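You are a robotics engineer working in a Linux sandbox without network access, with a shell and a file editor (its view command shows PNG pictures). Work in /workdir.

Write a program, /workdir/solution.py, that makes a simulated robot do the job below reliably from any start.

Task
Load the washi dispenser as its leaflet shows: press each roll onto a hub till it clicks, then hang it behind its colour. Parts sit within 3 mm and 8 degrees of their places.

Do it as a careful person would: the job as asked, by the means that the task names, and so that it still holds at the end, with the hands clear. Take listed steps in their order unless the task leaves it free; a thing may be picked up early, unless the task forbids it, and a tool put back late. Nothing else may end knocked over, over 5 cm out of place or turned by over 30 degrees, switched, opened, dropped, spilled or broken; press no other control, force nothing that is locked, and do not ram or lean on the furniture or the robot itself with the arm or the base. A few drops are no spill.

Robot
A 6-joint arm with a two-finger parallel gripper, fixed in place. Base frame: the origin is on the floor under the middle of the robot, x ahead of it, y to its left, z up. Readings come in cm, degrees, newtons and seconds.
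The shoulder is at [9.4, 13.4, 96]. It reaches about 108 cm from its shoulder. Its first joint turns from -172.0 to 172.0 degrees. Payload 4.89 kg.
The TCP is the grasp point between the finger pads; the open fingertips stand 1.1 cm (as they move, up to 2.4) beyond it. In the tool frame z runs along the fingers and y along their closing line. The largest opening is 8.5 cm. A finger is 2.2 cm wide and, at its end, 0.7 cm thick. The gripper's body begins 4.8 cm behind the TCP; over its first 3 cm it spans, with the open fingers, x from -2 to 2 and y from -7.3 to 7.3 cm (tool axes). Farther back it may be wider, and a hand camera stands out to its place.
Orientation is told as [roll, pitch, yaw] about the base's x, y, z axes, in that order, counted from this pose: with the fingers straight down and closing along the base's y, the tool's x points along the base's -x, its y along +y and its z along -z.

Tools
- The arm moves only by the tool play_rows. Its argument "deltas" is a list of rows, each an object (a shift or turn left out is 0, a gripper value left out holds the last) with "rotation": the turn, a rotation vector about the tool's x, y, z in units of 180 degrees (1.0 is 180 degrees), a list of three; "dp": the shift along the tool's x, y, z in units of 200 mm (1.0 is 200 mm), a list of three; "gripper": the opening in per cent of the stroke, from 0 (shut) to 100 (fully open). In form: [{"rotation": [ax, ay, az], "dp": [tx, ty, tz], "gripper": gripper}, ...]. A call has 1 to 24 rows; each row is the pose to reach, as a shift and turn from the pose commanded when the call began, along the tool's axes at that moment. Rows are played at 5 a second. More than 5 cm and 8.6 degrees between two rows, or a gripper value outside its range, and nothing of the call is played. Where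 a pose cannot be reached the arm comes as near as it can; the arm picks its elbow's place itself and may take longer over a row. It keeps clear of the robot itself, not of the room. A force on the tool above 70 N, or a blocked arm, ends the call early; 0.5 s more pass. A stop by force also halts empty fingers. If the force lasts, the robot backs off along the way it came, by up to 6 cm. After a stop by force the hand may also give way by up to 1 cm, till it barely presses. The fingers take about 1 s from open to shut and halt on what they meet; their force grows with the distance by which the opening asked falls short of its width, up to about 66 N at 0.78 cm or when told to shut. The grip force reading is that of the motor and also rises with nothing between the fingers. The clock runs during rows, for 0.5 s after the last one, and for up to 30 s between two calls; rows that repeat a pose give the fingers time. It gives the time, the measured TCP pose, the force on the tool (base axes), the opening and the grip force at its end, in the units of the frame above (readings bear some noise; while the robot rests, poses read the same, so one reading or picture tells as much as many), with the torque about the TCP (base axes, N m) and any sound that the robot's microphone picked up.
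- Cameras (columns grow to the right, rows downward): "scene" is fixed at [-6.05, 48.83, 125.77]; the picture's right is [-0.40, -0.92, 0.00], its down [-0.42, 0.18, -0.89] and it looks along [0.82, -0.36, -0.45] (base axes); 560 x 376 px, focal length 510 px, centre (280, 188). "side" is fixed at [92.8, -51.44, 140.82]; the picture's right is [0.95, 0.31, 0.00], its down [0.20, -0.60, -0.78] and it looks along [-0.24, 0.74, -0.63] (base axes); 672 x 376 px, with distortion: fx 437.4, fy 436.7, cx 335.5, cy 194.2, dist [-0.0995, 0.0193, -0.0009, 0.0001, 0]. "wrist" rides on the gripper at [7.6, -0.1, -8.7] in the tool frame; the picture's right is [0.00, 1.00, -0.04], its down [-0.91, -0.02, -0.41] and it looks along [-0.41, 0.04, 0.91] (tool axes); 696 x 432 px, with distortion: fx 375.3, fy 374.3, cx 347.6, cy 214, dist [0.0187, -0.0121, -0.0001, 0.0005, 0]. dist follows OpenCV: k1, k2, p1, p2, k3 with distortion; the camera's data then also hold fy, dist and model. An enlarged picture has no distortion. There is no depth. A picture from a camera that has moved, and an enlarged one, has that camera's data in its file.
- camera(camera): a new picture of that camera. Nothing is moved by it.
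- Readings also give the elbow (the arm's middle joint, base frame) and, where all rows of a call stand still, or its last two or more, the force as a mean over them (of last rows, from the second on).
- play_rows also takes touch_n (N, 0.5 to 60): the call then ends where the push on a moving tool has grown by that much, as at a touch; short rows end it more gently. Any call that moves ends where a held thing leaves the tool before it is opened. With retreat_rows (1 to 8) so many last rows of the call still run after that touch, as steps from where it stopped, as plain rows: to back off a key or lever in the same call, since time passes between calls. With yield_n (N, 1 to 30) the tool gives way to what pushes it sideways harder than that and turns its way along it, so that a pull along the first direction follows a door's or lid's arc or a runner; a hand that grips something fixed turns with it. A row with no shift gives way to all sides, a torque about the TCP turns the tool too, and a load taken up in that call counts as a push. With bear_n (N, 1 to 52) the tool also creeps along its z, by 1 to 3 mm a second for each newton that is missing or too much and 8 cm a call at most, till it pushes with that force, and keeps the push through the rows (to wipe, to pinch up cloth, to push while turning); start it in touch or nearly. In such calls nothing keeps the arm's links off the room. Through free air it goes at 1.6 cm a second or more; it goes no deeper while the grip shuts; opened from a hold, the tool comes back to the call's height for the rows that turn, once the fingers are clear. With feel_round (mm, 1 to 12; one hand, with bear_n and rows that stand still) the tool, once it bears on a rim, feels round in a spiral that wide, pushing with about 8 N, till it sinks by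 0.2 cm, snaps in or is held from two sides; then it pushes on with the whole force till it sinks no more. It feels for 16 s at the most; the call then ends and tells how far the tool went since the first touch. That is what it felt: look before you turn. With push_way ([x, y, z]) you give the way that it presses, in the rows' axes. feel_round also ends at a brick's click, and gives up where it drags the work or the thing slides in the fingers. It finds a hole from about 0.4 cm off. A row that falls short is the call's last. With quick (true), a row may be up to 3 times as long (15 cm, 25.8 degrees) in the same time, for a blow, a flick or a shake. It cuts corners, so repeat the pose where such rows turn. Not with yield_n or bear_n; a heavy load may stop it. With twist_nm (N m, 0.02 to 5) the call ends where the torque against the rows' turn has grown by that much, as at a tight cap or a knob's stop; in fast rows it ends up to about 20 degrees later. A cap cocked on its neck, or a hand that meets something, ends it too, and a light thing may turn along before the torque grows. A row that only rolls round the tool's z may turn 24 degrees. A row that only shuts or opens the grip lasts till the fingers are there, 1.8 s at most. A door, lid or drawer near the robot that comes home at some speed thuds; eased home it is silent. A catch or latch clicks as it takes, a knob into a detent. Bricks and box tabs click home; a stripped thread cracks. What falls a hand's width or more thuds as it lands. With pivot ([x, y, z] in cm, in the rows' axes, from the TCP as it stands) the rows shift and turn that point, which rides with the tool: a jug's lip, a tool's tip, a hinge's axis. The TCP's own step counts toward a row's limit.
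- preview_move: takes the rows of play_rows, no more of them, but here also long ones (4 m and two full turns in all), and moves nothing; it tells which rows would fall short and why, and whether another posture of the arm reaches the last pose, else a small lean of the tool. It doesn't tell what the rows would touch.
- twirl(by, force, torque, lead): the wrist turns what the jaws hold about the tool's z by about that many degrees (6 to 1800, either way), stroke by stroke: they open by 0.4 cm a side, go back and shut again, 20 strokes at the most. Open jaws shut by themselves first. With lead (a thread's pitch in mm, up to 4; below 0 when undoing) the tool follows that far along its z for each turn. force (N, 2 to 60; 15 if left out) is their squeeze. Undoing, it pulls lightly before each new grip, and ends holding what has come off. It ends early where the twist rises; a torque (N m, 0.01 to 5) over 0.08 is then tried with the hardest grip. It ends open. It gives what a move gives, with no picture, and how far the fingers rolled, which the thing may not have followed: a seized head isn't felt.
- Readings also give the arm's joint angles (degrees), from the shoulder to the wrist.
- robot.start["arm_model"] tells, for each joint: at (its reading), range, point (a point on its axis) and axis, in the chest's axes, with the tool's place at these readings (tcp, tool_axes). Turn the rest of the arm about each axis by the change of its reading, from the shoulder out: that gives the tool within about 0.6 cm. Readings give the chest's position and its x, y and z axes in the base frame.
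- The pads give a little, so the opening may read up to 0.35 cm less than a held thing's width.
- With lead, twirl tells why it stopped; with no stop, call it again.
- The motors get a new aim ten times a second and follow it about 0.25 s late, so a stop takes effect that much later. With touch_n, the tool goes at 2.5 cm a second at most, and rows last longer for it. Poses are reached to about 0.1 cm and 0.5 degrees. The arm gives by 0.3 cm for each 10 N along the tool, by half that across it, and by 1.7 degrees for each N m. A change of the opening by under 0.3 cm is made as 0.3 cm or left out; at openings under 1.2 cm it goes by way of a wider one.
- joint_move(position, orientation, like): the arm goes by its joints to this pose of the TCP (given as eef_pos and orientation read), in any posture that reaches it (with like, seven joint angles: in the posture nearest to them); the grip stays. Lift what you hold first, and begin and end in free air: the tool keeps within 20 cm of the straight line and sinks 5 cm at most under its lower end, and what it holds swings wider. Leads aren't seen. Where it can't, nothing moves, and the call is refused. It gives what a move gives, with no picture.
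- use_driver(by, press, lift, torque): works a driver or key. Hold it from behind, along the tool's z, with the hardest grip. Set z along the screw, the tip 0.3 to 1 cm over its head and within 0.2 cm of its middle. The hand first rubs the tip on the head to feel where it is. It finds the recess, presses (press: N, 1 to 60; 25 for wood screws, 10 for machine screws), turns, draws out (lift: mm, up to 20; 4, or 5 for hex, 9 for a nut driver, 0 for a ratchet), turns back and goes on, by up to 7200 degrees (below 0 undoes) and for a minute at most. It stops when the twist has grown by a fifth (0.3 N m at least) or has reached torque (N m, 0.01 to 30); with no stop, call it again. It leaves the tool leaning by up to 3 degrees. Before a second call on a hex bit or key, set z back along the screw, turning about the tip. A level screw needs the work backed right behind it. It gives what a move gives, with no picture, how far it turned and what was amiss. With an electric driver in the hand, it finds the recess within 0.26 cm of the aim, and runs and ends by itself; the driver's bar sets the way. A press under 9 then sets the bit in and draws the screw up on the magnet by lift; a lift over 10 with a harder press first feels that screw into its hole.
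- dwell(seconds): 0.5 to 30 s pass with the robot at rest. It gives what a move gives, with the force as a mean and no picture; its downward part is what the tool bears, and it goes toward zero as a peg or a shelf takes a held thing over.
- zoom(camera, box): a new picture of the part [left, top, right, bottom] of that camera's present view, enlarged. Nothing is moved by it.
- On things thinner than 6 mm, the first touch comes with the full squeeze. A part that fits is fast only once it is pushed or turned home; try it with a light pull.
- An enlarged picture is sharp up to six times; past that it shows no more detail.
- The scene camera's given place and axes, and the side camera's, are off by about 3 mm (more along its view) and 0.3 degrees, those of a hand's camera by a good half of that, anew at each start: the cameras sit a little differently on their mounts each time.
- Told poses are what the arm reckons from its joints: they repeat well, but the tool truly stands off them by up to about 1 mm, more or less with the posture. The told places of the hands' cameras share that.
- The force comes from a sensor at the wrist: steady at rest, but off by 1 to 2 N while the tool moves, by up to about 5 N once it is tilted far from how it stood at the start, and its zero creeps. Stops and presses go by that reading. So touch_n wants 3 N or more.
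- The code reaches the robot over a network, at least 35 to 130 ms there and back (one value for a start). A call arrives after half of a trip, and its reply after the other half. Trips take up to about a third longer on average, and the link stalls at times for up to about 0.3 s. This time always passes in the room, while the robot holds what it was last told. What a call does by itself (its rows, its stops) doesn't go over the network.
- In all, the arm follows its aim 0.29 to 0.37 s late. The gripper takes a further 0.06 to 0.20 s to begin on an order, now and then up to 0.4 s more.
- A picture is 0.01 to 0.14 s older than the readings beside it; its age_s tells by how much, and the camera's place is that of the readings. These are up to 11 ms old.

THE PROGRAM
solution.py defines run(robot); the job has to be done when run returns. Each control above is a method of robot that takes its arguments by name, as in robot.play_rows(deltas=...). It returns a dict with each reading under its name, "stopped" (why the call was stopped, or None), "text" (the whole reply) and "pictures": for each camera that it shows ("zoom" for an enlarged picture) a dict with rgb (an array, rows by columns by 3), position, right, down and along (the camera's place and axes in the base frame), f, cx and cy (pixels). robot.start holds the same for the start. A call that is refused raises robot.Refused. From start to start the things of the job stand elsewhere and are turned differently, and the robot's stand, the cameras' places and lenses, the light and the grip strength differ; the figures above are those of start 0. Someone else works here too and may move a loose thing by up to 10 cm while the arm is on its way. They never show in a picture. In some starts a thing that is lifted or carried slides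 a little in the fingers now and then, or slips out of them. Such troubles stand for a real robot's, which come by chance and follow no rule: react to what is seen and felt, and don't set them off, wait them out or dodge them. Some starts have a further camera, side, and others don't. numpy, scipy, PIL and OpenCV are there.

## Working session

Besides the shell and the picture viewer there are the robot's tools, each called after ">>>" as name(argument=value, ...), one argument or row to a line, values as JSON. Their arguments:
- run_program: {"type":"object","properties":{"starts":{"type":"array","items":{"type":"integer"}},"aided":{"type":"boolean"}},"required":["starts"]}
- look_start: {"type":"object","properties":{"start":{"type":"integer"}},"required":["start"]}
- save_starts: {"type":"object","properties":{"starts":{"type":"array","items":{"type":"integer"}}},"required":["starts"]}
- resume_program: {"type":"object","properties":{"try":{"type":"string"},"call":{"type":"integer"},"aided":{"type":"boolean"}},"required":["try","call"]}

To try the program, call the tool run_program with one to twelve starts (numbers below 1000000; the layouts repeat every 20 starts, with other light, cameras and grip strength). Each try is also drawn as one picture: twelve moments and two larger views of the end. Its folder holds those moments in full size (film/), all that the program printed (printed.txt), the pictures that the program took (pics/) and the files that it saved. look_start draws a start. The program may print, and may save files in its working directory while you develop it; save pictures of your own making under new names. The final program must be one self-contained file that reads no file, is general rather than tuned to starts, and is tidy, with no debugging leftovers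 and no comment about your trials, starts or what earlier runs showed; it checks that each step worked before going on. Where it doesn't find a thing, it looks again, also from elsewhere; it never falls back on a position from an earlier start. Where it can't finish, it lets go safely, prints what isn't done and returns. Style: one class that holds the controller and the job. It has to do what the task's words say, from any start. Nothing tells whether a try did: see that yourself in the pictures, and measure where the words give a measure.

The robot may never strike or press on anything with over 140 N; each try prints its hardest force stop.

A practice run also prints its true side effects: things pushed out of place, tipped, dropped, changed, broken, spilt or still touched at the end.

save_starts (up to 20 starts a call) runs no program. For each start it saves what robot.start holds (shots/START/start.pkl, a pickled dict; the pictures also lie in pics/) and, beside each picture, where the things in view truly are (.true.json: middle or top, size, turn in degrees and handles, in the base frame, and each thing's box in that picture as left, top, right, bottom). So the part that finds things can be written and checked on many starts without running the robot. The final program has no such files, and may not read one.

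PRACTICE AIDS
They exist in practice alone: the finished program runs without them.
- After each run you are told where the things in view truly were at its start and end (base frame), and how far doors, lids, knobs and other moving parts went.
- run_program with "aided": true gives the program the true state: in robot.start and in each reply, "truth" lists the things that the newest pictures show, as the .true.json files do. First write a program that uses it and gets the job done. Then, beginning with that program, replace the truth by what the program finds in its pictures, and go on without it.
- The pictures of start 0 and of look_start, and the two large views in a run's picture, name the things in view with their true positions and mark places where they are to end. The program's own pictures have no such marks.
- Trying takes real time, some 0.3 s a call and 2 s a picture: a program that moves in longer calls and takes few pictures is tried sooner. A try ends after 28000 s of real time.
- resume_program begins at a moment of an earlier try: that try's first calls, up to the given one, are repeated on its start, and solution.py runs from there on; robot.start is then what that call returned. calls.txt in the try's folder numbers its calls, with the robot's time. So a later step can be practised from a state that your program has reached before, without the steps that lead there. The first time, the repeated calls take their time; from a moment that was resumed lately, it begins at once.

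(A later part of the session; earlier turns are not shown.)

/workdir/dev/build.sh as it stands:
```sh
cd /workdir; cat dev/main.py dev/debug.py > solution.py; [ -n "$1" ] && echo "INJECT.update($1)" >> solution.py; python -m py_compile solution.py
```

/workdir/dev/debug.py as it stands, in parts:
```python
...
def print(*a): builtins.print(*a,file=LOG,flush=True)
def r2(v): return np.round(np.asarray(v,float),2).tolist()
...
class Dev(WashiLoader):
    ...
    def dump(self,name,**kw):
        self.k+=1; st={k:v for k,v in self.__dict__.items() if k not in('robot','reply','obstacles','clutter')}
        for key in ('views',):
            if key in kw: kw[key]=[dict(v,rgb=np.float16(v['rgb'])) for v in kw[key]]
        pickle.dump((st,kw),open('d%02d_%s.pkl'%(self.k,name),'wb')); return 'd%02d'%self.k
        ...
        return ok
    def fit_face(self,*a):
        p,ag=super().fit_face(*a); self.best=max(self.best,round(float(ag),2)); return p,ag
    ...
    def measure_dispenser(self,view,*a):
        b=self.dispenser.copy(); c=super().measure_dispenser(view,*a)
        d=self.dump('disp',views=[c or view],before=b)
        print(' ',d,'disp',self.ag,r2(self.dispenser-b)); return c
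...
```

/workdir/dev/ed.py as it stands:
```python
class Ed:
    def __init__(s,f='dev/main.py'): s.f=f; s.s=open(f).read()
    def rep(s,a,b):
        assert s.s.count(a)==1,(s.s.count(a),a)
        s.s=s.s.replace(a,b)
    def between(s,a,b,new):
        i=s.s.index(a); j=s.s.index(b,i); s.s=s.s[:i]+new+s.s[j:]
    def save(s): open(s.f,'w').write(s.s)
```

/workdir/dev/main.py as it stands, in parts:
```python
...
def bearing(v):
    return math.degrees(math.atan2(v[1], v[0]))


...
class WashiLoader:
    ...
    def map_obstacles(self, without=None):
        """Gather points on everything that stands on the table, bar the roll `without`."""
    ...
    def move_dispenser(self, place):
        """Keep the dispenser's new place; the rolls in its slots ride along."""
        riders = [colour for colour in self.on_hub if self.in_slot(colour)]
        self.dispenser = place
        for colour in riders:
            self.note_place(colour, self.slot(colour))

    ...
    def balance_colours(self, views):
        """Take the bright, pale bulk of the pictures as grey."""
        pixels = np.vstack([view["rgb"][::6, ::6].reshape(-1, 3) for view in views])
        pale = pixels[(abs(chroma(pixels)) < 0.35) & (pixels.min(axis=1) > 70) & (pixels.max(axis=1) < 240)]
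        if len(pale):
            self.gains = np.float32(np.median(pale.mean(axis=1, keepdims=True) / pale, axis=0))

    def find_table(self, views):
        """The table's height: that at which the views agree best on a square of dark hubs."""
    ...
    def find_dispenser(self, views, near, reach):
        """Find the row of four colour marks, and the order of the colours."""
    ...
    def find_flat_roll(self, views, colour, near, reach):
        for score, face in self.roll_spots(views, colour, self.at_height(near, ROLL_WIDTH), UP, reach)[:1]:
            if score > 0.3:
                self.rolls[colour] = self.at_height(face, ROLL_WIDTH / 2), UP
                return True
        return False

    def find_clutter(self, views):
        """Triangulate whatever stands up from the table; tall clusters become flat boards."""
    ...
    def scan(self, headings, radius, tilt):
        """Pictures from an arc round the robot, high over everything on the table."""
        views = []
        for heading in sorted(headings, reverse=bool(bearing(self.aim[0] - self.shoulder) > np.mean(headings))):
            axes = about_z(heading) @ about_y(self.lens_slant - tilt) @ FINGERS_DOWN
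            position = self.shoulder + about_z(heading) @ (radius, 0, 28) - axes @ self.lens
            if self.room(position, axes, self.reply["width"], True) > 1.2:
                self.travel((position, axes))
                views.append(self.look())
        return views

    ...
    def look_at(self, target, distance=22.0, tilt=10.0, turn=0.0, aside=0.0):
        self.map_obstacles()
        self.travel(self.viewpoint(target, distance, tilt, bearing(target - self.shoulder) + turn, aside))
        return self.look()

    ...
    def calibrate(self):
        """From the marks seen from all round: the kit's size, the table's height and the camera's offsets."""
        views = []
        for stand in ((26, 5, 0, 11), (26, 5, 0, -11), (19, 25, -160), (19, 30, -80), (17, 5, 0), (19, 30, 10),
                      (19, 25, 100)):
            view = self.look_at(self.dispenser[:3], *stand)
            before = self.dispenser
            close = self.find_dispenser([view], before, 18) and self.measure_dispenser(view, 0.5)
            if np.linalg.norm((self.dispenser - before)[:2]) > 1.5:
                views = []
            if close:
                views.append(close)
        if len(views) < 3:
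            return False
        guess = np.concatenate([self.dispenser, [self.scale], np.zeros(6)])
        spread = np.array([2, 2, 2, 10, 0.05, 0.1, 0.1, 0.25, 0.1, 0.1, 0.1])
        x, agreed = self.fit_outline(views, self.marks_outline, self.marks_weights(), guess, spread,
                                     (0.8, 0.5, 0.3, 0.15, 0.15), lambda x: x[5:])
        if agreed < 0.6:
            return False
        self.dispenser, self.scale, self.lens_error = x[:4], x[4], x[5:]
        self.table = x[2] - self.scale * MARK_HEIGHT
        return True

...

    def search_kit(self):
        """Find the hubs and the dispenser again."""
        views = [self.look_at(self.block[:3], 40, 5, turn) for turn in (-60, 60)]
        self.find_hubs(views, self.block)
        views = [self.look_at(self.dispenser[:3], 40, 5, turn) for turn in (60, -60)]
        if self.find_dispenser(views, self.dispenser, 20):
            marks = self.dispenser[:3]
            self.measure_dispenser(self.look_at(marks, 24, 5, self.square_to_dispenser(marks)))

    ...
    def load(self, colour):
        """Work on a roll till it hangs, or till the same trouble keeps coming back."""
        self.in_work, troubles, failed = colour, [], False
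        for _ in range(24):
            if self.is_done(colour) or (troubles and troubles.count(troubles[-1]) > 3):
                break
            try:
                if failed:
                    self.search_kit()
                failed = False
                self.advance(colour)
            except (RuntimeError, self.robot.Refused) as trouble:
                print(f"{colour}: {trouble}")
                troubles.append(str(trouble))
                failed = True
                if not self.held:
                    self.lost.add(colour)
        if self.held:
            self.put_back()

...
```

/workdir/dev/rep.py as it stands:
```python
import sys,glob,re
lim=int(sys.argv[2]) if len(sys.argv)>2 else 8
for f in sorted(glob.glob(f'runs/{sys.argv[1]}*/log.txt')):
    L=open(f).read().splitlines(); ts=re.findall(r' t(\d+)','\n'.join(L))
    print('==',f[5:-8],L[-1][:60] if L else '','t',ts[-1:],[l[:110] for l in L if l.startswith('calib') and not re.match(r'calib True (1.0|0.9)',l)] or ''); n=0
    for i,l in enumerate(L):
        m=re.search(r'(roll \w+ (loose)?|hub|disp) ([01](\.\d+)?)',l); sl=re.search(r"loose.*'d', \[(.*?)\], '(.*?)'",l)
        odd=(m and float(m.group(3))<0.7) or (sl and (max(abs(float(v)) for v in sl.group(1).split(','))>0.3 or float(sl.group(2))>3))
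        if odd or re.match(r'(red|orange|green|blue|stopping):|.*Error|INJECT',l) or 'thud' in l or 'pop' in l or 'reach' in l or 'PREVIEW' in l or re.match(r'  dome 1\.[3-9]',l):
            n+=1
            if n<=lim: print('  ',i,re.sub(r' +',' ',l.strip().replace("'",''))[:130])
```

>>> run_program(
  starts=[3000,3001,3002,3003,3004,3005,3006,3007,3008,3009],
)

```text
start 3000: the program ran to its end; ended at 489 s after 392 calls; force stops 0; side effects: none; picture: runs/025_start3000/film.png
truly, at the start (base frame, cm): washi dispenser middle [74.0, 19.8, 75.9], turned -117.0 degrees; tape hub middle [46.5, 33.6, 75.9], turned 167.0 degrees; tape hub middle [51.3, 39.8, 75.9], turned 77.0 degrees; tape hub middle [52.7, 28.7, 75.9], turned -31.0 degrees; tape hub middle [57.6, 35.0, 75.9], turned 86.0 degrees; red washi roll middle [100.0, 10.8, 74.1], turned 134.0 degrees; orange washi roll middle [78.5, -1.3, 74.1], turned -164.0 degrees; green washi roll middle [89.4, -6.5, 74.1], turned -57.0 degrees; blue washi roll middle [84.8, 9.4, 74.1], turned 138.0 degrees
truly, at the end (base frame, cm): washi dispenser middle [74.0, 19.8, 75.9], turned -117.0 degrees; tape hub middle [74.4, 17.9, 77.5], turned -27.0 degrees; tape hub middle [73.0, 15.1, 77.5], turned 153.0 degrees; tape hub middle [77.2, 23.2, 77.5], turned 153.0 degrees; tape hub middle [75.8, 20.6, 77.5], turned 153.0 degrees; red washi roll middle [77.2, 23.2, 77.5], turned 153.0 degrees; orange washi roll middle [75.8, 20.6, 77.5], turned -27.0 degrees; green washi roll middle [74.4, 17.9, 77.5], turned 153.0 degrees; blue washi roll middle [73.0, 15.1, 77.5], turned 153.0 degrees; dispenser leaflet middle [88.9, 42.4, 86.5], turned -51.0 degrees; hub block middle [52.0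, 34.3, 74.2], turned -38.0 degrees
all four rolls are hung

start 3001: the program ran to its end; ended at 501 s after 408 calls; force stops 0; side effects: none; picture: runs/025_start3001/film.png
truly, at the start (base frame, cm): washi dispenser middle [69.6, -18.9, 75.9], turned -59.0 degrees; tape hub middle [43.0, -4.7, 75.9], turned -147.0 degrees; tape hub middle [50.5, -1.9, 75.9], turned 17.0 degrees; tape hub middle [45.8, -12.2, 75.9], turned 72.0 degrees; tape hub middle [53.3, -9.4, 75.9], turned -74.0 degrees; red washi roll middle [83.4, -29.0, 73.9], turned 83.0 degrees; orange washi roll middle [79.1, -45.9, 73.9], turned -124.0 degrees; green washi roll middle [74.6, -38.0, 73.9], turned 69.0 degrees; blue washi roll middle [87.5, -35.0, 73.9], turned -51.0 degrees
truly, at the end (base frame, cm): washi dispenser middle [69.6, -18.9, 75.9], turned -59.0 degrees; tape hub middle [73.0, -22.2, 77.4], turned 31.0 degrees; tape hub middle [71.4, -19.6, 77.4], turned 31.0 degrees; tape hub middle [68.2, -14.3, 77.4], turned -148.0 degrees; tape hub middle [69.8, -16.9, 77.4], turned -149.0 degrees; red washi roll middle [68.2, -14.3, 77.4], turned -148.0 degrees; orange washi roll middle [69.8, -16.9, 77.4], turned -149.0 degrees; green washi roll middle [71.4, -19.6, 77.4], turned -149.0 degrees; blue washi roll middle [73.0, -22.2, 77.4], turned -149.0 degrees; dispenser leaflet middle [95.2, -7.8, 86.7], turned -32.0 degrees; hub block middle [48.2, -7.1, 74.1], turned -70.0 degrees
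all four rolls are hung

start 3002: the program ran to its end; ended at 524 s after 404 calls; force stops 0; side effects: none; picture: runs/025_start3002/film.png
truly, at the start (base frame, cm): washi dispenser middle [41.0, -51.6, 76.4], turned -91.0 degrees; tape hub middle [34.8, -21.5, 76.4], turned -144.0 degrees; tape hub middle [42.8, -19.6, 76.4], turned 85.0 degrees; tape hub middle [36.7, -29.5, 76.4], turned 99.0 degrees; tape hub middle [44.7, -27.6, 76.4], turned 137.0 degrees; red washi roll middle [49.7, -60.2, 74.5], turned 115.0 degrees; orange washi roll middle [45.1, -75.4, 74.5], turned 63.0 degrees; green washi roll middle [58.7, -65.8, 74.5], turned 66.0 degrees; blue washi roll middle [40.8, -66.3, 74.5], turned 152.0 degrees
truly, at the end (base frame, cm): washi dispenser middle [40.9, -51.5, 76.4], turned -91.0 degrees; tape hub middle [42.2, -53.1, 78.1], turned -1.0 degrees; tape hub middle [42.2, -56.3, 78.1], turned 180.0 degrees; tape hub middle [42.3, -46.7, 78.1], turned -1.0 degrees; tape hub middle [42.3, -49.9, 78.1], turned -1.0 degrees; red washi roll middle [42.3, -46.7, 78.1], turned -1.0 degrees; orange washi roll middle [42.3, -49.9, 78.1], turned 179.0 degrees; green washi roll middle [42.2, -53.1, 78.1], turned -1.0 degrees; blue washi roll middle [42.2, -56.3, 78.1], turned 180.0 degrees; dispenser leaflet middle [70.1, -39.5, 86.9], turned -97.0 degrees; hub block middle [39.7, -24.5, 74.6], turned -77.0 degrees
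all four rolls are hung

start 3003: the program ran to its end; ended at 593 s after 465 calls; force stops 0; side effects: none; picture: runs/025_start3003/film.png
truly, at the start (base frame, cm): washi dispenser middle [79.0, 16.9, 75.4], turned -8.0 degrees; tape hub middle [54.7, 21.5, 75.4], turned -79.0 degrees; tape hub middle [55.9, 29.4, 75.4], turned -132.0 degrees; tape hub middle [62.6, 20.3, 75.4], turned 67.0 degrees; tape hub middle [63.7, 28.2, 75.4], turned 68.0 degrees; red washi roll middle [108.1, -2.5, 73.5], turned -176.0 degrees; orange washi roll middle [93.0, 7.8, 73.5], turned 169.0 degrees; green washi roll middle [97.5, 12.8, 73.5], turned 112.0 degrees; blue washi roll middle [80.7, 2.8, 73.5], turned 136.0 degrees; hub block middle [59.2, 24.9, 73.7], turned -8.0 degrees
truly, at the end (base frame, cm): washi dispenser middle [79.0, 16.9, 75.4], turned -8.0 degrees; tape hub middle [74.6, 18.7, 77.0], turned -97.0 degrees; tape hub middle [83.8, 17.5, 77.0], turned -98.0 degrees; tape hub middle [77.7, 18.3, 77.0], turned 82.0 degrees; tape hub middle [80.7, 17.9, 77.0], turned 82.0 degrees; red washi roll middle [74.6, 18.7, 77.0], turned 83.0 degrees; orange washi roll middle [77.7, 18.3, 77.0], turned 82.0 degrees; green washi roll middle [80.7, 17.9, 77.0], turned 82.0 degrees; blue washi roll middle [83.8, 17.5, 77.0], turned -98.0 degrees; hub block middle [59.3, 24.9, 73.7], turned -8.0 degrees; dispenser leaflet middle [104.9, 31.3, 85.3], turned -47.0 degrees; letter o block middle [56.5, 44.4, 74.3], turned -18.0 degrees
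orange: the fingers didn't close on the roll
all four rolls are hung

start 3004: the program ran to its end; ended at 709 s after 541 calls; force stops 0; side effects: none; picture: runs/025_start3004/film.png
truly, at the start (base frame, cm): washi dispenser middle [35.6, -52.9, 75.8], turned -41.0 degrees; tape hub middle [29.4, -27.3, 75.8], turned 64.0 degrees; tape hub middle [37.5, -29.0, 75.8], turned -46.0 degrees; tape hub middle [27.7, -35.3, 75.8], turned 165.0 degrees; tape hub middle [35.7, -37.1, 75.8], turned -81.0 degrees; red washi roll middle [28.2, -73.4, 73.8], turned 62.0 degrees; orange washi roll middle [22.5, -79.9, 73.8], turned -150.0 degrees; green washi roll middle [49.6, -85.2, 73.8], turned 120.0 degrees; blue washi roll middle [23.6, -66.4, 73.8], turned 137.0 degrees; hub block middle [32.6, -32.2, 74.0], turned -102.0 degrees
truly, at the end (base frame, cm): washi dispenser middle [32.4, -48.2, 75.8], turned -41.0 degrees; tape hub middle [34.4, -48.3, 77.4], turned -131.0 degrees; tape hub middle [32.1, -46.2, 77.4], turned -131.0 degrees; tape hub middle [36.9, -50.3, 77.4], turned -131.0 degrees; tape hub middle [29.6, -44.1, 77.4], turned 49.0 degrees; red washi roll middle [29.6, -44.1, 77.4], turned -131.0 degrees; orange washi roll middle [32.1, -46.2, 77.4], turned 49.0 degrees; green washi roll middle [34.4, -48.3, 77.4], turned 49.0 degrees; blue washi roll middle [36.9, -50.3, 77.4], turned -131.0 degrees; hub block middle [32.6, -32.2, 74.0], turned -102.0 degrees; dispenser leaflet middle [65.2, -47.3, 86.7], turned -78.0 degrees; letter o block middle [53.7, -18.2, 74.5], turned -103.0 degrees
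blue: the arm would get in its own way
all four rolls are hung

start 3005: the program ran to its end; ended at 562 s after 425 calls; force stops 0; side effects: none; picture: runs/025_start3005/film.png
truly, at the start (base frame, cm): washi dispenser middle [62.6, 34.0, 76.4], turned 17.0 degrees; tape hub middle [37.0, 35.2, 76.4], turned -164.0 degrees; tape hub middle [37.5, 43.3, 76.4], turned 149.0 degrees; tape hub middle [45.1, 34.7, 76.4], turned 169.0 degrees; tape hub middle [45.6, 42.8, 76.4], turned 81.0 degrees; red washi roll middle [80.3, 31.2, 74.5], turned 150.0 degrees; orange washi roll middle [90.3, 41.5, 74.5], turned -11.0 degrees; green washi roll middle [80.0, 42.3, 74.5], turned -171.0 degrees; blue washi roll middle [84.7, 47.7, 74.5], turned -138.0 degrees; dispenser leaflet middle [54.7, 67.2, 88.1], turned -18.0 degrees; hub block middle [41.3, 39.0, 74.7], turned -3.0 degrees; letter o block middle [19.4, 52.4, 75.2], turned 3.0 degrees
truly, at the end (base frame, cm): washi dispenser middle [62.6, 34.0, 76.4], turned 17.0 degrees; tape hub middle [60.8, 34.8, 78.0], turned 107.0 degrees; tape hub middle [66.8, 36.6, 78.0], turned -73.0 degrees; tape hub middle [57.8, 33.8, 78.0], turned 107.0 degrees; tape hub middle [63.7, 35.7, 78.0], turned -73.0 degrees; red washi roll middle [57.8, 33.8, 78.0], turned 107.0 degrees; orange washi roll middle [60.8, 34.8, 78.0], turned 107.0 degrees; green washi roll middle [63.7, 35.7, 78.0], turned 107.0 degrees; blue washi roll middle [66.8, 36.6, 78.0], turned -73.0 degrees; hub block middle [41.3, 39.1, 74.7], turned -3.0 degrees; dispenser leaflet middle [54.7, 67.2, 88.1], turned -18.0 degrees
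all four rolls are hung

start 3006: the program ran to its end; ended at 527 s after 386 calls; force stops 0; side effects: none; picture: runs/025_start3006/film.png
truly, at the start (base frame, cm): washi dispenser middle [69.3, 9.6, 75.6], turned 89.0 degrees; tape hub middle [45.8, 10.9, 75.6], turned -99.0 degrees; tape hub middle [47.1, 18.9, 75.6], turned -119.0 degrees; tape hub middle [53.8, 9.6, 75.6], turned 47.0 degrees; tape hub middle [55.2, 17.6, 75.6], turned 40.0 degrees; red washi roll middle [84.9, -20.6, 73.6], turned 136.0 degrees; orange washi roll middle [74.1, -11.0, 73.6], turned 126.0 degrees; green washi roll middle [97.2, 0.3, 73.6], turned 127.0 degrees; blue washi roll middle [82.1, -5.0, 73.6], turned -55.0 degrees; letter o block middle [43.4, 45.7, 74.3], turned -26.0 degrees; letter r block middle [38.6, 46.9, 74.3], turned -2.0 degrees; locking collar middle [28.6, 42.7, 73.3], turned -62.0 degrees; hub block middle [50.5, 14.3, 73.8], turned -9.0 degrees; letter v block middle [31.9, 50.8, 74.3], turned -16.0 degrees
truly, at the end (base frame, cm): washi dispenser middle [69.3, 9.6, 75.6], turned 89.0 degrees; tape hub middle [68.0, 8.0, 77.2], turned 179.0 degrees; tape hub middle [68.1, 14.4, 77.2], turned -1.0 degrees; tape hub middle [68.0, 4.9, 77.2], turned -1.0 degrees; tape hub middle [68.0, 11.2, 77.2], turned 179.0 degrees; red washi roll middle [68.0, 4.9, 77.2], turned -1.0 degrees; orange washi roll middle [68.0, 8.0, 77.2], turned 179.0 degrees; green washi roll middle [68.0, 11.2, 77.2], turned -1.0 degrees; blue washi roll middle [68.1, 14.4, 77.2], turned 179.0 degrees; hub block middle [50.5, 14.3, 73.8], turned -9.0 degrees; dispenser leaflet middle [95.4, 28.8, 85.5], turned -18.0 degrees
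all four rolls are hung

start 3007: the program ran to its end; ended at 485 s after 390 calls; force stops 0; side effects: none; picture: runs/025_start3007/film.png
truly, at the start (base frame, cm): washi dispenser middle [76.5, -13.7, 75.2], turned 36.0 degrees; tape hub middle [58.5, 2.2, 75.2], turned -115.0 degrees; tape hub middle [65.3, 6.4, 75.2], turned -36.0 degrees; tape hub middle [62.7, -4.6, 75.2], turned -143.0 degrees; tape hub middle [69.5, -0.4, 75.2], turned -138.0 degrees; red washi roll middle [78.5, -33.5, 73.3], turned 124.0 degrees; orange washi roll middle [87.6, -32.4, 73.3], turned -25.0 degrees; green washi roll middle [94.1, -26.9, 73.3], turned -91.0 degrees; blue washi roll middle [89.1, -16.4, 73.3], turned 133.0 degrees
truly, at the end (base frame, cm): washi dispenser middle [76.5, -13.7, 75.2], turned 37.0 degrees; tape hub middle [74.4, -13.7, 76.8], turned 127.0 degrees; tape hub middle [76.9, -11.8, 76.8], turned -53.0 degrees; tape hub middle [72.0, -15.5, 76.8], turned 127.0 degrees; tape hub middle [79.4, -10.0, 76.8], turned -53.0 degrees; red washi roll middle [72.0, -15.5, 76.8], turned 127.0 degrees; orange washi roll middle [74.4, -13.7, 76.8], turned -53.0 degrees; green washi roll middle [76.9, -11.8, 76.8], turned -53.0 degrees; blue washi roll middle [79.4, -10.0, 76.8], turned 127.0 degrees; dispenser leaflet middle [94.0, 4.5, 86.3], turned -50.0 degrees; hub block middle [64.0, 0.9, 73.5], turned -59.0 degrees
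all four rolls are hung

start 3008: the program ran to its end; ended at 587 s after 452 calls; force stops 0; side effects: none; picture: runs/025_start3008/film.png
truly, at the start (base frame, cm): washi dispenser middle [74.0, 4.3, 74.9], turned -89.0 degrees; tape hub middle [54.7, 21.8, 74.9], turned 64.0 degrees; tape hub middle [58.1, 29.0, 74.9], turned -122.0 degrees; tape hub middle [61.9, 18.4, 74.9], turned 86.0 degrees; tape hub middle [65.3, 25.6, 74.9], turned -163.0 degrees; red washi roll middle [79.2, -16.9, 73.0], turned 81.0 degrees; orange washi roll middle [93.7, -13.9, 73.0], turned 123.0 degrees; green washi roll middle [86.5, -13.8, 73.0], turned 137.0 degrees; blue washi roll middle [85.1, -1.1, 73.0], turned 55.0 degrees; locking collar middle [34.0, 33.9, 72.8], turned -27.0 degrees; letter v block middle [42.6, 42.6, 73.8], turned 11.0 degrees; type holder middle [28.1, 47.4, 73.6], turned -3.0 degrees; letter r block middle [50.0, 47.0, 73.8], turned 9.0 degrees; letter o block middle [54.4, 40.3, 73.8], turned -22.0 degrees; hub block middle [60.0, 23.7, 73.2], turned -25.0 degrees
truly, at the end (base frame, cm): washi dispenser middle [74.0, 4.3, 74.9], turned -89.0 degrees; tape hub middle [75.2, 5.9, 76.5], turned -179.0 degrees; tape hub middle [75.2, 2.7, 76.5], turned -179.0 degrees; tape hub middle [75.1, 8.8, 76.5], turned 1.0 degrees; tape hub middle [75.3, -0.4, 76.5], turned -179.0 degrees; red washi roll middle [75.1, 8.8, 76.5], turned 1.0 degrees; orange washi roll middle [75.2, 5.9, 76.5], turned 1.0 degrees; green washi roll middle [75.2, 2.7, 76.5], turned -179.0 degrees; blue washi roll middle [75.3, -0.4, 76.5], turned 1.0 degrees; dispenser leaflet middle [96.3, 13.2, 85.0], turned -44.0 degrees; hub block middle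 [60.0, 23.7, 73.2], turned -25.0 degrees
green: the roll slipped from the fingers
all four rolls are hung

start 3009: the program ran to its end; ended at 568 s after 462 calls; force stops 0; side effects: none; picture: runs/025_start3009/film.png
truly, at the start (base frame, cm): washi dispenser middle [64.3, 10.4, 75.8], turned -87.0 degrees; tape hub middle [51.6, 37.4, 75.8], turned 106.0 degrees; tape hub middle [59.4, 40.1, 75.8], turned 164.0 degrees; tape hub middle [54.3, 29.5, 75.8], turned -154.0 degrees; tape hub middle [62.2, 32.3, 75.8], turned -77.0 degrees; red washi roll middle [95.6, 3.4, 73.8], turned -169.0 degrees; orange washi roll middle [76.3, -0.7, 73.8], turned 166.0 degrees; green washi roll middle [86.6, 11.8, 73.8], turned -46.0 degrees; blue washi roll middle [80.8, 23.0, 73.8], turned -15.0 degrees; hub block middle [56.9, 34.8, 73.9], turned -71.0 degrees; dispenser leaflet middle [84.6, 43.8, 86.5], turned -45.0 degrees
truly, at the end (base frame, cm): washi dispenser middle [64.3, 10.4, 75.8], turned -87.0 degrees; tape hub middle [65.8, 5.7, 77.4], turned -177.0 degrees; tape hub middle [65.7, 8.8, 77.4], turned 3.0 degrees; tape hub middle [65.5, 12.1, 77.4], turned 3.0 degrees; tape hub middle [65.3, 15.2, 77.4], turned 3.0 degrees; red washi roll middle [65.3, 15.2, 77.4], turned 3.0 degrees; orange washi roll middle [65.5, 12.1, 77.4], turned 3.0 degrees; green washi roll middle [65.7, 8.8, 77.4], turned -177.0 degrees; blue washi roll middle [65.8, 5.7, 77.4], turned 3.0 degrees; hub block middle [56.9, 34.8, 73.9], turned -71.0 degrees; dispenser leaflet middle [84.6, 43.8, 86.5], turned -45.0 degrees
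red: the fingers met something
all four rolls are hung
```

View /workdir/runs/025_start3004/film.png

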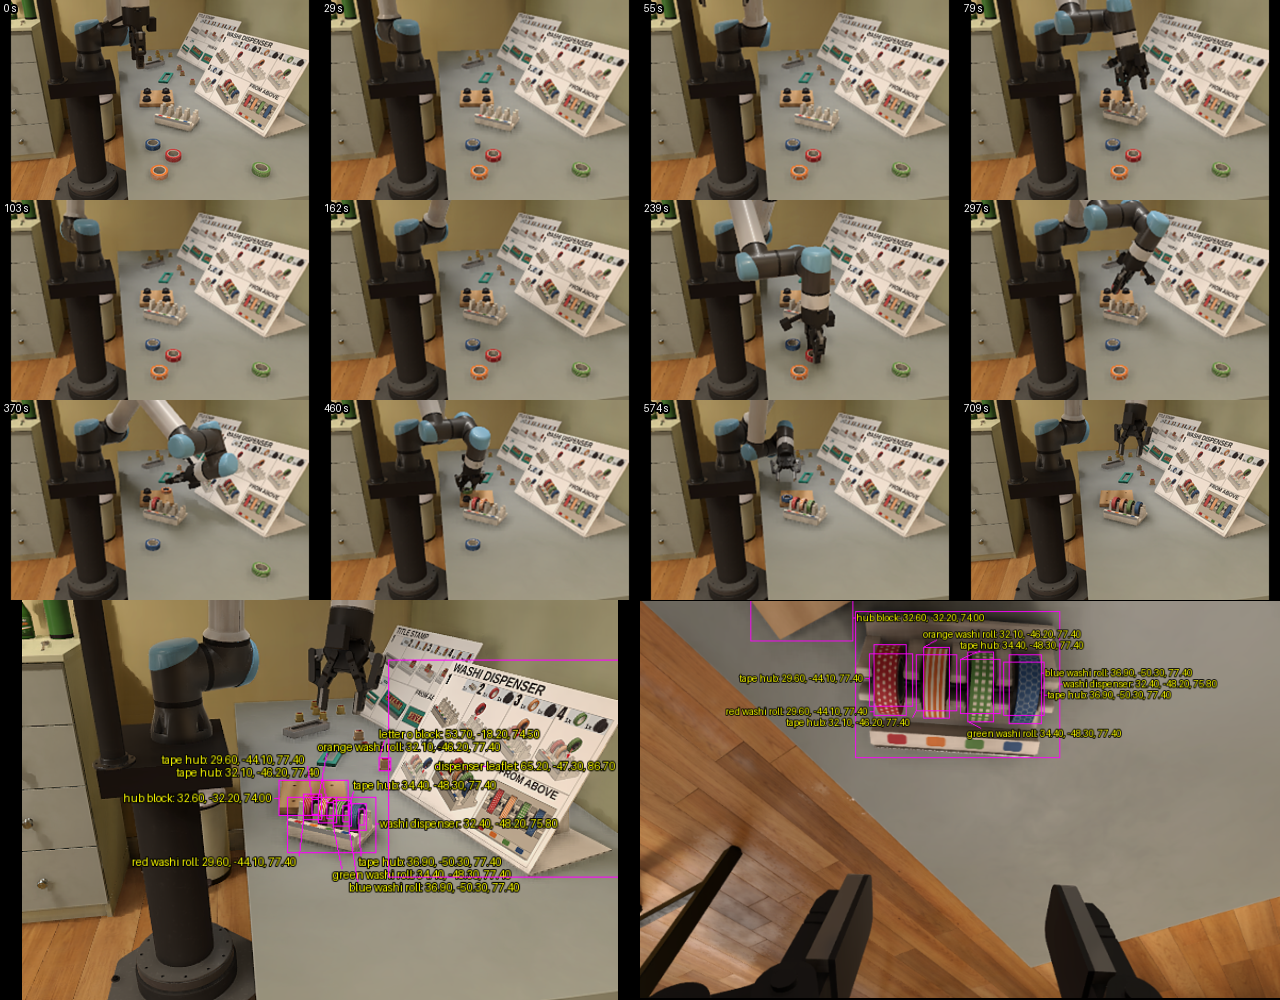

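```bash
cd /workdir && cp solution.py dev/sol_run025.py; ls runs/025_start3004 runs/025_start3004/film; ls runs/025_start3004/pics | grep png | tr '\n' ' '
```

```text
runs/025_start3004:
calls.txt
film
film.png
pics
printed.txt
solution.py

runs/025_start3004/film:
00_0s.png
01_29s.png
02_55s.png
03_79s.png
04_103s.png
05_162s.png
06_239s.png
07_297s.png
08_370s.png
09_460s.png
10_574s.png
11_709s.png
000_scene.png 000_side.png 000_wrist.png 006_wrist.png 009_wrist.png 012_wrist.png 016_wrist.png 019_wrist.png 023_wrist.png 026_wrist.png 030_wrist.png 034_wrist.png 037_wrist.png 040_wrist.png 044_wrist.png 047_wrist.png 050_wrist.png 054_wrist.png 058_wrist.png 059_zoom.png 063_wrist.png 069_wrist.png 070_zoom.png 074_wrist.png 075_zoom.png 078_wrist.png 082_wrist.png 085_wrist.png 086_zoom.png 090_wrist.png 093_wrist.png 097_wrist.png 100_wrist.png 104_wrist.png 107_wrist.png 110_wrist.png 114_wrist.png 117_wrist.png 121_wrist.png 124_wrist.png 131_wrist.png 134_wrist.png 137_wrist.png 140_wrist.png 144_wrist.png 147_wrist.png 150_wrist.png 153_wrist.png 157_wrist.png 160_wrist.png 166_wrist.png 167_zoom.png 170_wrist.png 171_zoom.png 174_wrist.png 175_zoom.png 179_wrist.png 180_zoom.png 183_wrist.png 184_zoom.png 188_wrist.png 189_zoom.png 202_wrist.png 203_zoom.png 204_zoom.png 222_wrist.png 223_zoom.png 243_wrist.png 244_zoom.png 245_zoom.png 265_wrist.png 266_zoom.png 269_wrist.png 270_zoom.png 271_zoom.png 275_wrist.png 276_zoom.png 286_wrist.png 287_zoom.png 288_zoom.png 305_wrist.png 306_zoom.png 323_wrist.png 324_zoom.png 325_zoom.png 344_wrist.png 345_zoom.png 348_wrist.png 349_zoom.png 350_zoom.png 353_wrist.png 354_zoom.png 367_wrist.png 368_zoom.png 369_zoom.png 386_wrist.png 387_zoom.png 406_wrist.png 407_zoom.png 408_zoom.png 429_wrist.png 430_zoom.png 433_wrist.png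 434_zoom.png 435_zoom.png 438_wrist.png 439_zoom.png 452_wrist.png 453_zoom.png 454_zoom.png 472_wrist.png 473_zoom.png 485_wrist.png 488_wrist.png 491_wrist.png 494_wrist.png 498_wrist.png 499_zoom.png 503_wrist.png 506_wrist.png 509_wrist.png 514_wrist.png 515_zoom.png 518_wrist.png 519_zoom.png 522_wrist.png 523_zoom.png 527_wrist.png 528_zoom.png 546_wrist.png 547_zoom.png 548_zoom.png 568_wrist.png 569_zoom.png 572_wrist.png 573_zoom.png 574_zoom.png 577_wrist.png 578_zoom.png 581_wrist.png 582_zoom.png 583_zoom.png 
```

```bash
cd /workdir && cat dev/mont.py | head -14; P=runs/025_start3004/pics; SC=0.6 python dev/mont.py dev/o.png 3 $P/058_wrist.png $P/063_wrist.png $P/069_wrist.png $P/078_wrist.png $P/082_wrist.png $P/160_wrist.png
```

```text
import sys,cv2,numpy as np,os
out,nc=sys.argv[1],int(sys.argv[2])
ims=[]
for f in sys.argv[3:]:
    im=cv2.imread(f); c=np.zeros((440,700,3),np.uint8)
    s=min(1,440/im.shape[0],700/im.shape[1])
    if s<1: im=cv2.resize(im,None,fx=s,fy=s,interpolation=cv2.INTER_AREA)
    c[:im.shape[0],:im.shape[1]]=im[:440,:700]
    cv2.putText(c,os.path.basename(f)[:-4],(5,20),0,0.6,(0,255,255),2); ims.append(c)
while len(ims)%nc: ims.append(ims[0]*0)
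M=np.vstack([np.hstack(ims[i:i+nc]) for i in range(0,len(ims),nc)])
sc=float(os.environ.get('SC',1))
if sc!=1: M=cv2.resize(M,None,fx=sc,fy=sc,interpolation=cv2.INTER_AREA)
cv2.imwrite(out,M)
```

View /workdir/dev/o.png

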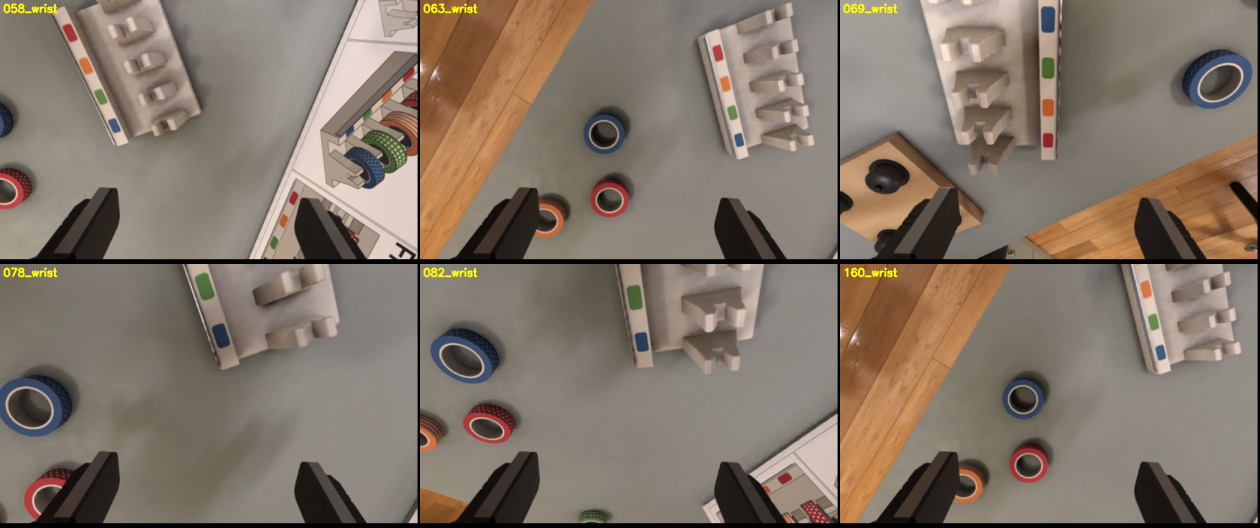

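```bash
cd /workdir && cat > /tmp/e.py <<'EOF'
import sys; sys.path.insert(0,'dev')
from ed import Ed
e=Ed()
e.between('''        views = []
        for headings, radius in ((range(-70''','''        guess = np.concatenate([self.dispenser, [self.scale], np.zeros(6)])''','''        for headings, radius in ((range(-70, 51, 20), 40), (range(-120, 121, 15), 48), (range(-90, 91, 15), 36)):
            views = self.scan(headings, radius, 18)
            self.balance_colours(views)
            block = self.find_table(views)
            if block is None:
                continue
            views += self.scan(bearing(block - self.shoulder) + np.arange(-52, 53, 13), radius + 18, 30)
            self.find_clutter(views)
            self.order = []
            if self.find_hubs(views, block) and self.find_dispenser(views, block, 50):
                first_seen = self.dispenser
                if self.calibrate():
                    break
        else:
            raise RuntimeError("the hubs and the dispenser were not found")
        self.find_clutter(views)
        self.find_hubs(views, block)
        self.lost = {colour for colour in self.order if not self.find_flat_roll(views, colour, self.dispenser, 60)}
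        clutter, self.clutter = self.clutter, self.clutter[:0]
        for place in (first_seen, self.dispenser):
            self.move_dispenser(place)
            self.map_obstacles()
            clutter = clutter[self.obstacles.query(clutter)[0] > 2.2]
        self.clutter = clutter

    def calibrate(self):
        """From the marks seen from all round: the kit's size, the table's height and the camera's offsets."""
        stands = [(26, 5, 0, 11), (26, 5, 0, -11), (19, 25, -160), (19, 30, -80), (17, 5), (19, 30, 10), (19, 25, 100)]
        views = []
        for stand in 2 * stands:
            before, close = self.dispenser, None
            view = self.look_at(before[:3], *stand)
            if self.find_dispenser([view], before, 18):
                close = self.measure_dispenser(view, 0.5)
            else:
                self.search_dispenser()
            moved = np.linalg.norm((self.dispenser - before)[:2]) > 1.5
            views = [close] if moved else [*views, close]
            if len(views) == len(stands):
                break
        views = [view for view in views if view]
        if len(views) < 3:
            return False
''')
e.between('''    def search_kit(self):
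''','''        views = [self.look_at(self.dispenser[:3], 40, 5, turn) for turn in (60, -60)]
''','''    def search_hubs(self):
        self.find_hubs([self.look_at(self.block[:3], 40, 5, turn) for turn in (-60, 60)], self.block)

    def search_dispenser(self):
''')
e.rep('''                    self.search_kit()
''','''                    self.search_hubs()
                    self.search_dispenser()
''')
e.save()
e=Ed('dev/debug.py')
e.rep('''    def fit_face(self,*a):''','''    def find_dispenser(self,views,near,reach):
        ok=super().find_dispenser(views,near,reach)
        if not ok: print(' ',self.dump('nodisp',views=views,near=near,reach=reach),'MISS dispenser',len(views))
        return ok
    def find_hubs(self,views,near):
        ok=super().find_hubs(views,near)
        print(' ',self.dump('hubs',views=views,near=near) if len(views)<4 else '','hubs' if ok else 'MISS hubs',self.block is not None and r2(self.block),r2([h[:2] for h in self.hubs]))
        return ok
    def fit_face(self,*a):''')
e.save()
e=Ed('dev/rep.py'); e.rep("or 'thud' in l","or 'MISS' in l or 'thud' in l"); e.save()
EOF
python /tmp/e.py; sh dev/build.sh; cat dev/t2.py
```

```text
import sys,glob,pickle,time; sys.path.insert(0,'dev')
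from main import *
def world(n):
    w,T=pickle.load(open(f'dev/w{n}.pkl','rb'))
    D=[t for t in T if t['name']=='washi dispenser'][0]
    dz=D['foot_top_z'][0]-w.table; w.table+=dz; w.dispenser[2]+=dz; w.block[2]+=dz; w.hubs=[h+dz*UP for h in w.hubs]
    w.rolls={c:(p+dz*UP,a) for c,(p,a) in w.rolls.items()}
    cl,w.clutter=w.clutter,w.clutter[:0]; w.map_obstacles(); w.clutter=cl[w.obstacles.query(cl)[0]>2.2]
    w.barred=[]; w.joint_numbers=range(6); w.reply={'width':5.8,'joint angles':np.zeros(6)}; w.aim=(np.array([60,0,110.]),FINGERS_DOWN)
    return w,T
if __name__=='__main__':
  for n in range(20+int(sys.argv[1]),40,int(sys.argv[2])):
    w,T=world(n); out=[]; t0=time.time(); nr=0
    def go(p):
        global nr
        try: r=w.route(p); nr=max(nr,len(r))
        except RuntimeError as e: out.append('NOROUTE')
        w.aim=p; w.reply['joint angles']=w.joints_of(*p)
    for c in w.order:
        w.map_obstacles(c)
        sc=[w.plan_grasp(w.seat(h),w.slot(c),True)[0] for h in w.hubs]; i=int(np.argmax(sc)); foot=w.hubs[i]
        m1,pose,ax=w.plan_grasp(w.rolls[c],w.seat(foot),False)
        if pose is None: out.append(c+' NOGRASP'); continue
        w.map_obstacles(); go((pose[0]+w.way_out(pose[1]),pose[1]))
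        w.held=c; w.in_hand=((w.rolls[c][0]-pose[0])@pose[1],ax@pose[1]); w.map_obstacles(); w.aim=(pose[0]+5*UP,pose[1])
        _,spin=w.plan_placing(w.in_hand,w.seat(foot)); p=w.placing_pose(w.in_hand,w.seat(foot),spin); go((p[0]-12*p[1][:,2],p[1]))
        w.held=None; w.hubs.pop(i); w.rolls[c]=w.seat(foot); w.clicked.add(c); w.map_obstacles(c)
        m2,pose2,ax=w.plan_grasp(w.rolls[c],w.slot(c),True)
        if pose2 is None: out.append(c+' NOHANG'); w.rolls[c]=w.slot(c); continue
        w.map_obstacles(); go((pose2[0]+w.way_out(pose2[1]),pose2[1]))
        w.held=c; w.in_hand=((w.rolls[c][0]-pose2[0])@pose2[1],ax@pose2[1]); w.map_obstacles(); w.aim=(pose2[0]+5*UP,pose2[1])
        _,spin=w.plan_placing(w.in_hand,w.slot(c)); p=w.placing_pose(w.in_hand,w.slot(c),spin); go((p[0]+6*UP,p[1]))
        w.held=None; w.rolls[c]=w.slot(c)
        out.append('%.1f/%d %.1f/%d/%d'%(m1,round(angle_between(-UP,pose[1][:,2])),m2,round(angle_between(-UP,pose2[1][:,2])),spin))
    print(n,' | '.join(out),'route',nr,'t %.0f'%(time.time()-t0),flush=True)
```

>>> run_program(
  starts=[3004,3010,3011,3012,3013,3014],
)

```text
start 3004: the program ran to its end; ended at 584 s after 464 calls; force stops 0; side effects: none; picture: runs/026_start3004/film.png
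truly, at the start (base frame, cm): washi dispenser middle [35.6, -52.9, 75.8], turned -41.0 degrees; tape hub middle [29.4, -27.3, 75.8], turned 64.0 degrees; tape hub middle [37.5, -29.0, 75.8], turned -46.0 degrees; tape hub middle [27.7, -35.3, 75.8], turned 165.0 degrees; tape hub middle [35.7, -37.1, 75.8], turned -81.0 degrees; red washi roll middle [28.2, -73.4, 73.8], turned 62.0 degrees; orange washi roll middle [22.5, -79.9, 73.8], turned -150.0 degrees; green washi roll middle [49.6, -85.2, 73.8], turned 120.0 degrees; blue washi roll middle [23.6, -66.4, 73.8], turned 137.0 degrees; hub block middle [32.6, -32.2, 74.0], turned -102.0 degrees
truly, at the end (base frame, cm): washi dispenser middle [35.6, -52.9, 75.8], turned -41.0 degrees; tape hub middle [35.2, -50.9, 77.4], turned 49.0 degrees; tape hub middle [40.1, -55.1, 77.4], turned -131.0 degrees; tape hub middle [32.8, -48.7, 77.4], turned 49.0 degrees; tape hub middle [37.6, -53.0, 77.4], turned 49.0 degrees; red washi roll middle [32.8, -48.7, 77.4], turned 49.0 degrees; orange washi roll middle [35.2, -50.9, 77.4], turned -131.0 degrees; green washi roll middle [37.6, -53.0, 77.4], turned 49.0 degrees; blue washi roll middle [40.1, -55.1, 77.4], turned 49.0 degrees; hub block middle [32.6, -32.2, 74.0], turned -102.0 degrees; dispenser leaflet middle [65.2, -47.3, 86.7], turned -78.0 degrees; letter o block middle [53.7, -18.2, 74.5], turned -103.0 degrees

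start 3010: the program ran to its end; ended at 502 s after 402 calls; force stops 0; side effects: none; picture: runs/026_start3010/film.png
truly, at the start (base frame, cm): washi dispenser middle [57.2, -4.8, 76.3], turned 61.0 degrees; tape hub middle [47.0, 13.4, 76.3], turned -6.0 degrees; tape hub middle [53.6, 18.0, 76.3], turned -98.0 degrees; tape hub middle [51.5, 6.8, 76.3], turned 153.0 degrees; tape hub middle [58.2, 11.3, 76.3], turned -97.0 degrees; red washi roll middle [77.8, -0.6, 74.4], turned 112.0 degrees; orange washi roll middle [87.3, -10.0, 74.4], turned 174.0 degrees; green washi roll middle [74.4, -25.1, 74.4], turned 141.0 degrees; blue washi roll middle [71.5, -10.3, 74.4], turned 154.0 degrees; hub block middle [52.6, 12.4, 74.5], turned -56.0 degrees; dispenser leaflet middle [77.2, 30.5, 86.0], turned -25.0 degrees; letter o block middle [34.4, 35.1, 75.1], turned -43.0 degrees
truly, at the end (base frame, cm): washi dispenser middle [57.3, -4.9, 76.3], turned 62.0 degrees; tape hub middle [56.9, -3.0, 77.9], turned 152.0 degrees; tape hub middle [55.4, -5.7, 77.9], turned 152.0 degrees; tape hub middle [58.4, -0.2, 77.9], turned -28.0 degrees; tape hub middle [53.9, -8.4, 77.9], turned 151.0 degrees; red washi roll middle [53.9, -8.4, 77.9], turned -29.0 degrees; orange washi roll middle [55.4, -5.7, 77.9], turned 152.0 degrees; green washi roll middle [56.9, -3.0, 77.9], turned -28.0 degrees; blue washi roll middle [58.4, -0.2, 77.9], turned -28.0 degrees; hub block middle [52.6, 12.4, 74.5], turned -56.0 degrees; dispenser leaflet middle [77.2, 30.5, 86.0], turned -25.0 degrees

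start 3011: the program ran to its end; ended at 1254 s after 955 calls; force stops 0; side effects: none; picture: runs/026_start3011/film.png
truly, at the start (base frame, cm): washi dispenser middle [79.8, -8.0, 75.0], turned -14.0 degrees; tape hub middle [63.3, 8.4, 75.0], turned -120.0 degrees; tape hub middle [70.1, 12.3, 75.0], turned 178.0 degrees; tape hub middle [67.2, 1.6, 75.0], turned -76.0 degrees; tape hub middle [73.9, 5.5, 75.0], turned -75.0 degrees; red washi roll middle [101.5, -23.1, 73.2], turned 127.0 degrees; orange washi roll middle [91.0, -18.4, 73.2], turned -49.0 degrees; green washi roll middle [82.9, -26.8, 73.2], turned -143.0 degrees; blue washi roll middle [93.7, -31.6, 73.2], turned 148.0 degrees
truly, at the end (base frame, cm): washi dispenser middle [79.7, -8.0, 75.0], turned -13.0 degrees; tape hub middle [78.6, -6.5, 76.5], turned -103.0 degrees; tape hub middle [69.8, 12.3, 75.0], turned 161.0 degrees; tape hub middle [75.6, -5.7, 76.5], turned -103.0 degrees; tape hub middle [84.4, -7.9, 76.5], turned -103.0 degrees; red washi roll middle [75.6, -5.7, 76.5], turned -103.0 degrees; orange washi roll middle [78.6, -6.5, 76.5], turned -103.0 degrees; green washi roll middle [69.8, 12.3, 75.0], turned -137.0 degrees; blue washi roll middle [84.4, -7.9, 76.5], turned -103.0 degrees; hub block middle [68.1, 7.1, 73.3], turned -63.0 degrees; dispenser leaflet middle [98.0, 12.7, 86.7], turned -53.0 degrees

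start 3012: the program ran to its end; ended at 504 s after 400 calls; force stops 0; side effects: none; picture: runs/026_start3012/film.png
truly, at the start (base frame, cm): washi dispenser middle [70.1, 15.5, 76.0], turned -29.0 degrees; tape hub middle [35.5, 15.2, 76.0], turned 172.0 degrees; tape hub middle [40.4, 21.7, 76.0], turned -104.0 degrees; tape hub middle [42.1, 10.4, 76.0], turned 63.0 degrees; tape hub middle [46.9, 16.9, 76.0], turned -76.0 degrees; red washi roll middle [93.5, -1.2, 74.1], turned 173.0 degrees; orange washi roll middle [80.8, -14.7, 74.1], turned 123.0 degrees; green washi roll middle [80.4, -0.5, 74.1], turned -166.0 degrees; blue washi roll middle [65.6, -1.3, 74.1], turned 139.0 degrees; hub block middle [41.2, 16.0, 74.3], turned -36.0 degrees
truly, at the end (base frame, cm): washi dispenser middle [70.1, 15.5, 76.0], turned -29.0 degrees; tape hub middle [74.8, 14.3, 77.6], turned 61.0 degrees; tape hub middle [72.1, 15.8, 77.6], turned -119.0 degrees; tape hub middle [66.6, 18.9, 77.6], turned -119.0 degrees; tape hub middle [69.3, 17.4, 77.6], turned 61.0 degrees; red washi roll middle [66.6, 18.9, 77.6], turned -119.0 degrees; orange washi roll middle [69.3, 17.4, 77.6], turned -119.0 degrees; green washi roll middle [72.1, 15.8, 77.6], turned -119.0 degrees; blue washi roll middle [74.8, 14.3, 77.6], turned 61.0 degrees; dispenser leaflet middle [82.9, 38.0, 86.8], turned -48.0 degrees; hub block middle [41.2, 16.0, 74.3], turned -36.0 degrees

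start 3013: the program ran to its end; ended at 509 s after 400 calls; force stops 0; side effects: none; picture: runs/026_start3013/film.png
truly, at the start (base frame, cm): washi dispenser middle [79.6, 20.6, 76.3], turned -174.0 degrees; tape hub middle [54.3, 31.9, 76.3], turned -94.0 degrees; tape hub middle [57.5, 39.5, 76.3], turned -142.0 degrees; tape hub middle [61.9, 28.7, 76.3], turned -63.0 degrees; tape hub middle [65.1, 36.3, 76.3], turned -28.0 degrees; red washi roll middle [93.8, 7.4, 74.4], turned 124.0 degrees; orange washi roll middle [86.6, 5.0, 74.4], turned -128.0 degrees; green washi roll middle [97.5, 18.5, 74.4], turned 152.0 degrees; blue washi roll middle [104.1, 12.4, 74.4], turned 130.0 degrees
truly, at the end (base frame, cm): washi dispenser middle [79.6, 20.6, 76.3], turned -174.0 degrees; tape hub middle [81.3, 19.5, 78.0], turned -84.0 degrees; tape hub middle [74.9, 18.8, 78.0], turned -84.0 degrees; tape hub middle [84.5, 19.8, 78.0], turned 96.0 degrees; tape hub middle [78.2, 19.1, 78.0], turned 96.0 degrees; red washi roll middle [84.5, 19.8, 78.0], turned -84.0 degrees; orange washi roll middle [81.3, 19.5, 78.0], turned -84.0 degrees; green washi roll middle [78.2, 19.1, 78.0], turned 96.0 degrees; blue washi roll middle [74.9, 18.8, 78.0], turned 96.0 degrees; dispenser leaflet middle [89.4, 41.7, 86.6], turned -27.0 degrees; hub block middle [59.7, 34.1, 74.5], turned -23.0 degrees

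start 3014: the program ran to its end; ended at 627 s after 493 calls; force stops 0; side effects: none; picture: runs/026_start3014/film.png
truly, at the start (base frame, cm): washi dispenser middle [68.9, -16.2, 76.0], turned 47.0 degrees; tape hub middle [45.3, -7.6, 76.0], turned -70.0 degrees; tape hub middle [52.0, -3.8, 76.0], turned 36.0 degrees; tape hub middle [49.0, -14.4, 76.0], turned -122.0 degrees; tape hub middle [55.8, -10.6, 76.0], turned -78.0 degrees; red washi roll middle [86.0, -38.3, 74.1], turned 130.0 degrees; orange washi roll middle [95.4, -25.3, 74.1], turned 155.0 degrees; green washi roll middle [73.3, -26.5, 74.1], turned 56.0 degrees; blue washi roll middle [66.2, -33.7, 74.1], turned 166.0 degrees; hub block middle [50.5, -9.1, 74.3], turned -61.0 degrees; locking collar middle [40.4, 17.9, 73.9], turned -75.0 degrees; letter o block middle [54.4, 20.9, 74.9], turned -108.0 degrees; dispenser leaflet middle [75.4, 5.4, 86.4], turned -50.0 degrees; letter r block middle [47.5, 26.8, 74.9], turned -6.0 degrees; letter v block middle [40.3, 33.4, 74.8], turned -84.0 degrees
truly, at the end (base frame, cm): washi dispenser middle [68.9, -16.2, 76.0], turned 47.0 degrees; tape hub middle [66.9, -16.5, 77.5], turned 137.0 degrees; tape hub middle [71.1, -12.1, 77.5], turned -43.0 degrees; tape hub middle [64.9, -18.7, 77.5], turned 137.0 degrees; tape hub middle [69.0, -14.3, 77.5], turned -43.0 degrees; red washi roll middle [64.9, -18.7, 77.5], turned -43.0 degrees; orange washi roll middle [66.9, -16.5, 77.5], turned 137.0 degrees; green washi roll middle [69.0, -14.3, 77.5], turned -43.0 degrees; blue washi roll middle [71.1, -12.1, 77.5], turned -43.0 degrees; dispenser leaflet middle [75.4, 5.4, 86.4], turned -50.0 degrees; hub block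 middle [50.6, -9.1, 74.3], turned -61.0 degrees; letter o block middle [54.4, 20.9, 74.9], turned -108.0 degrees
```

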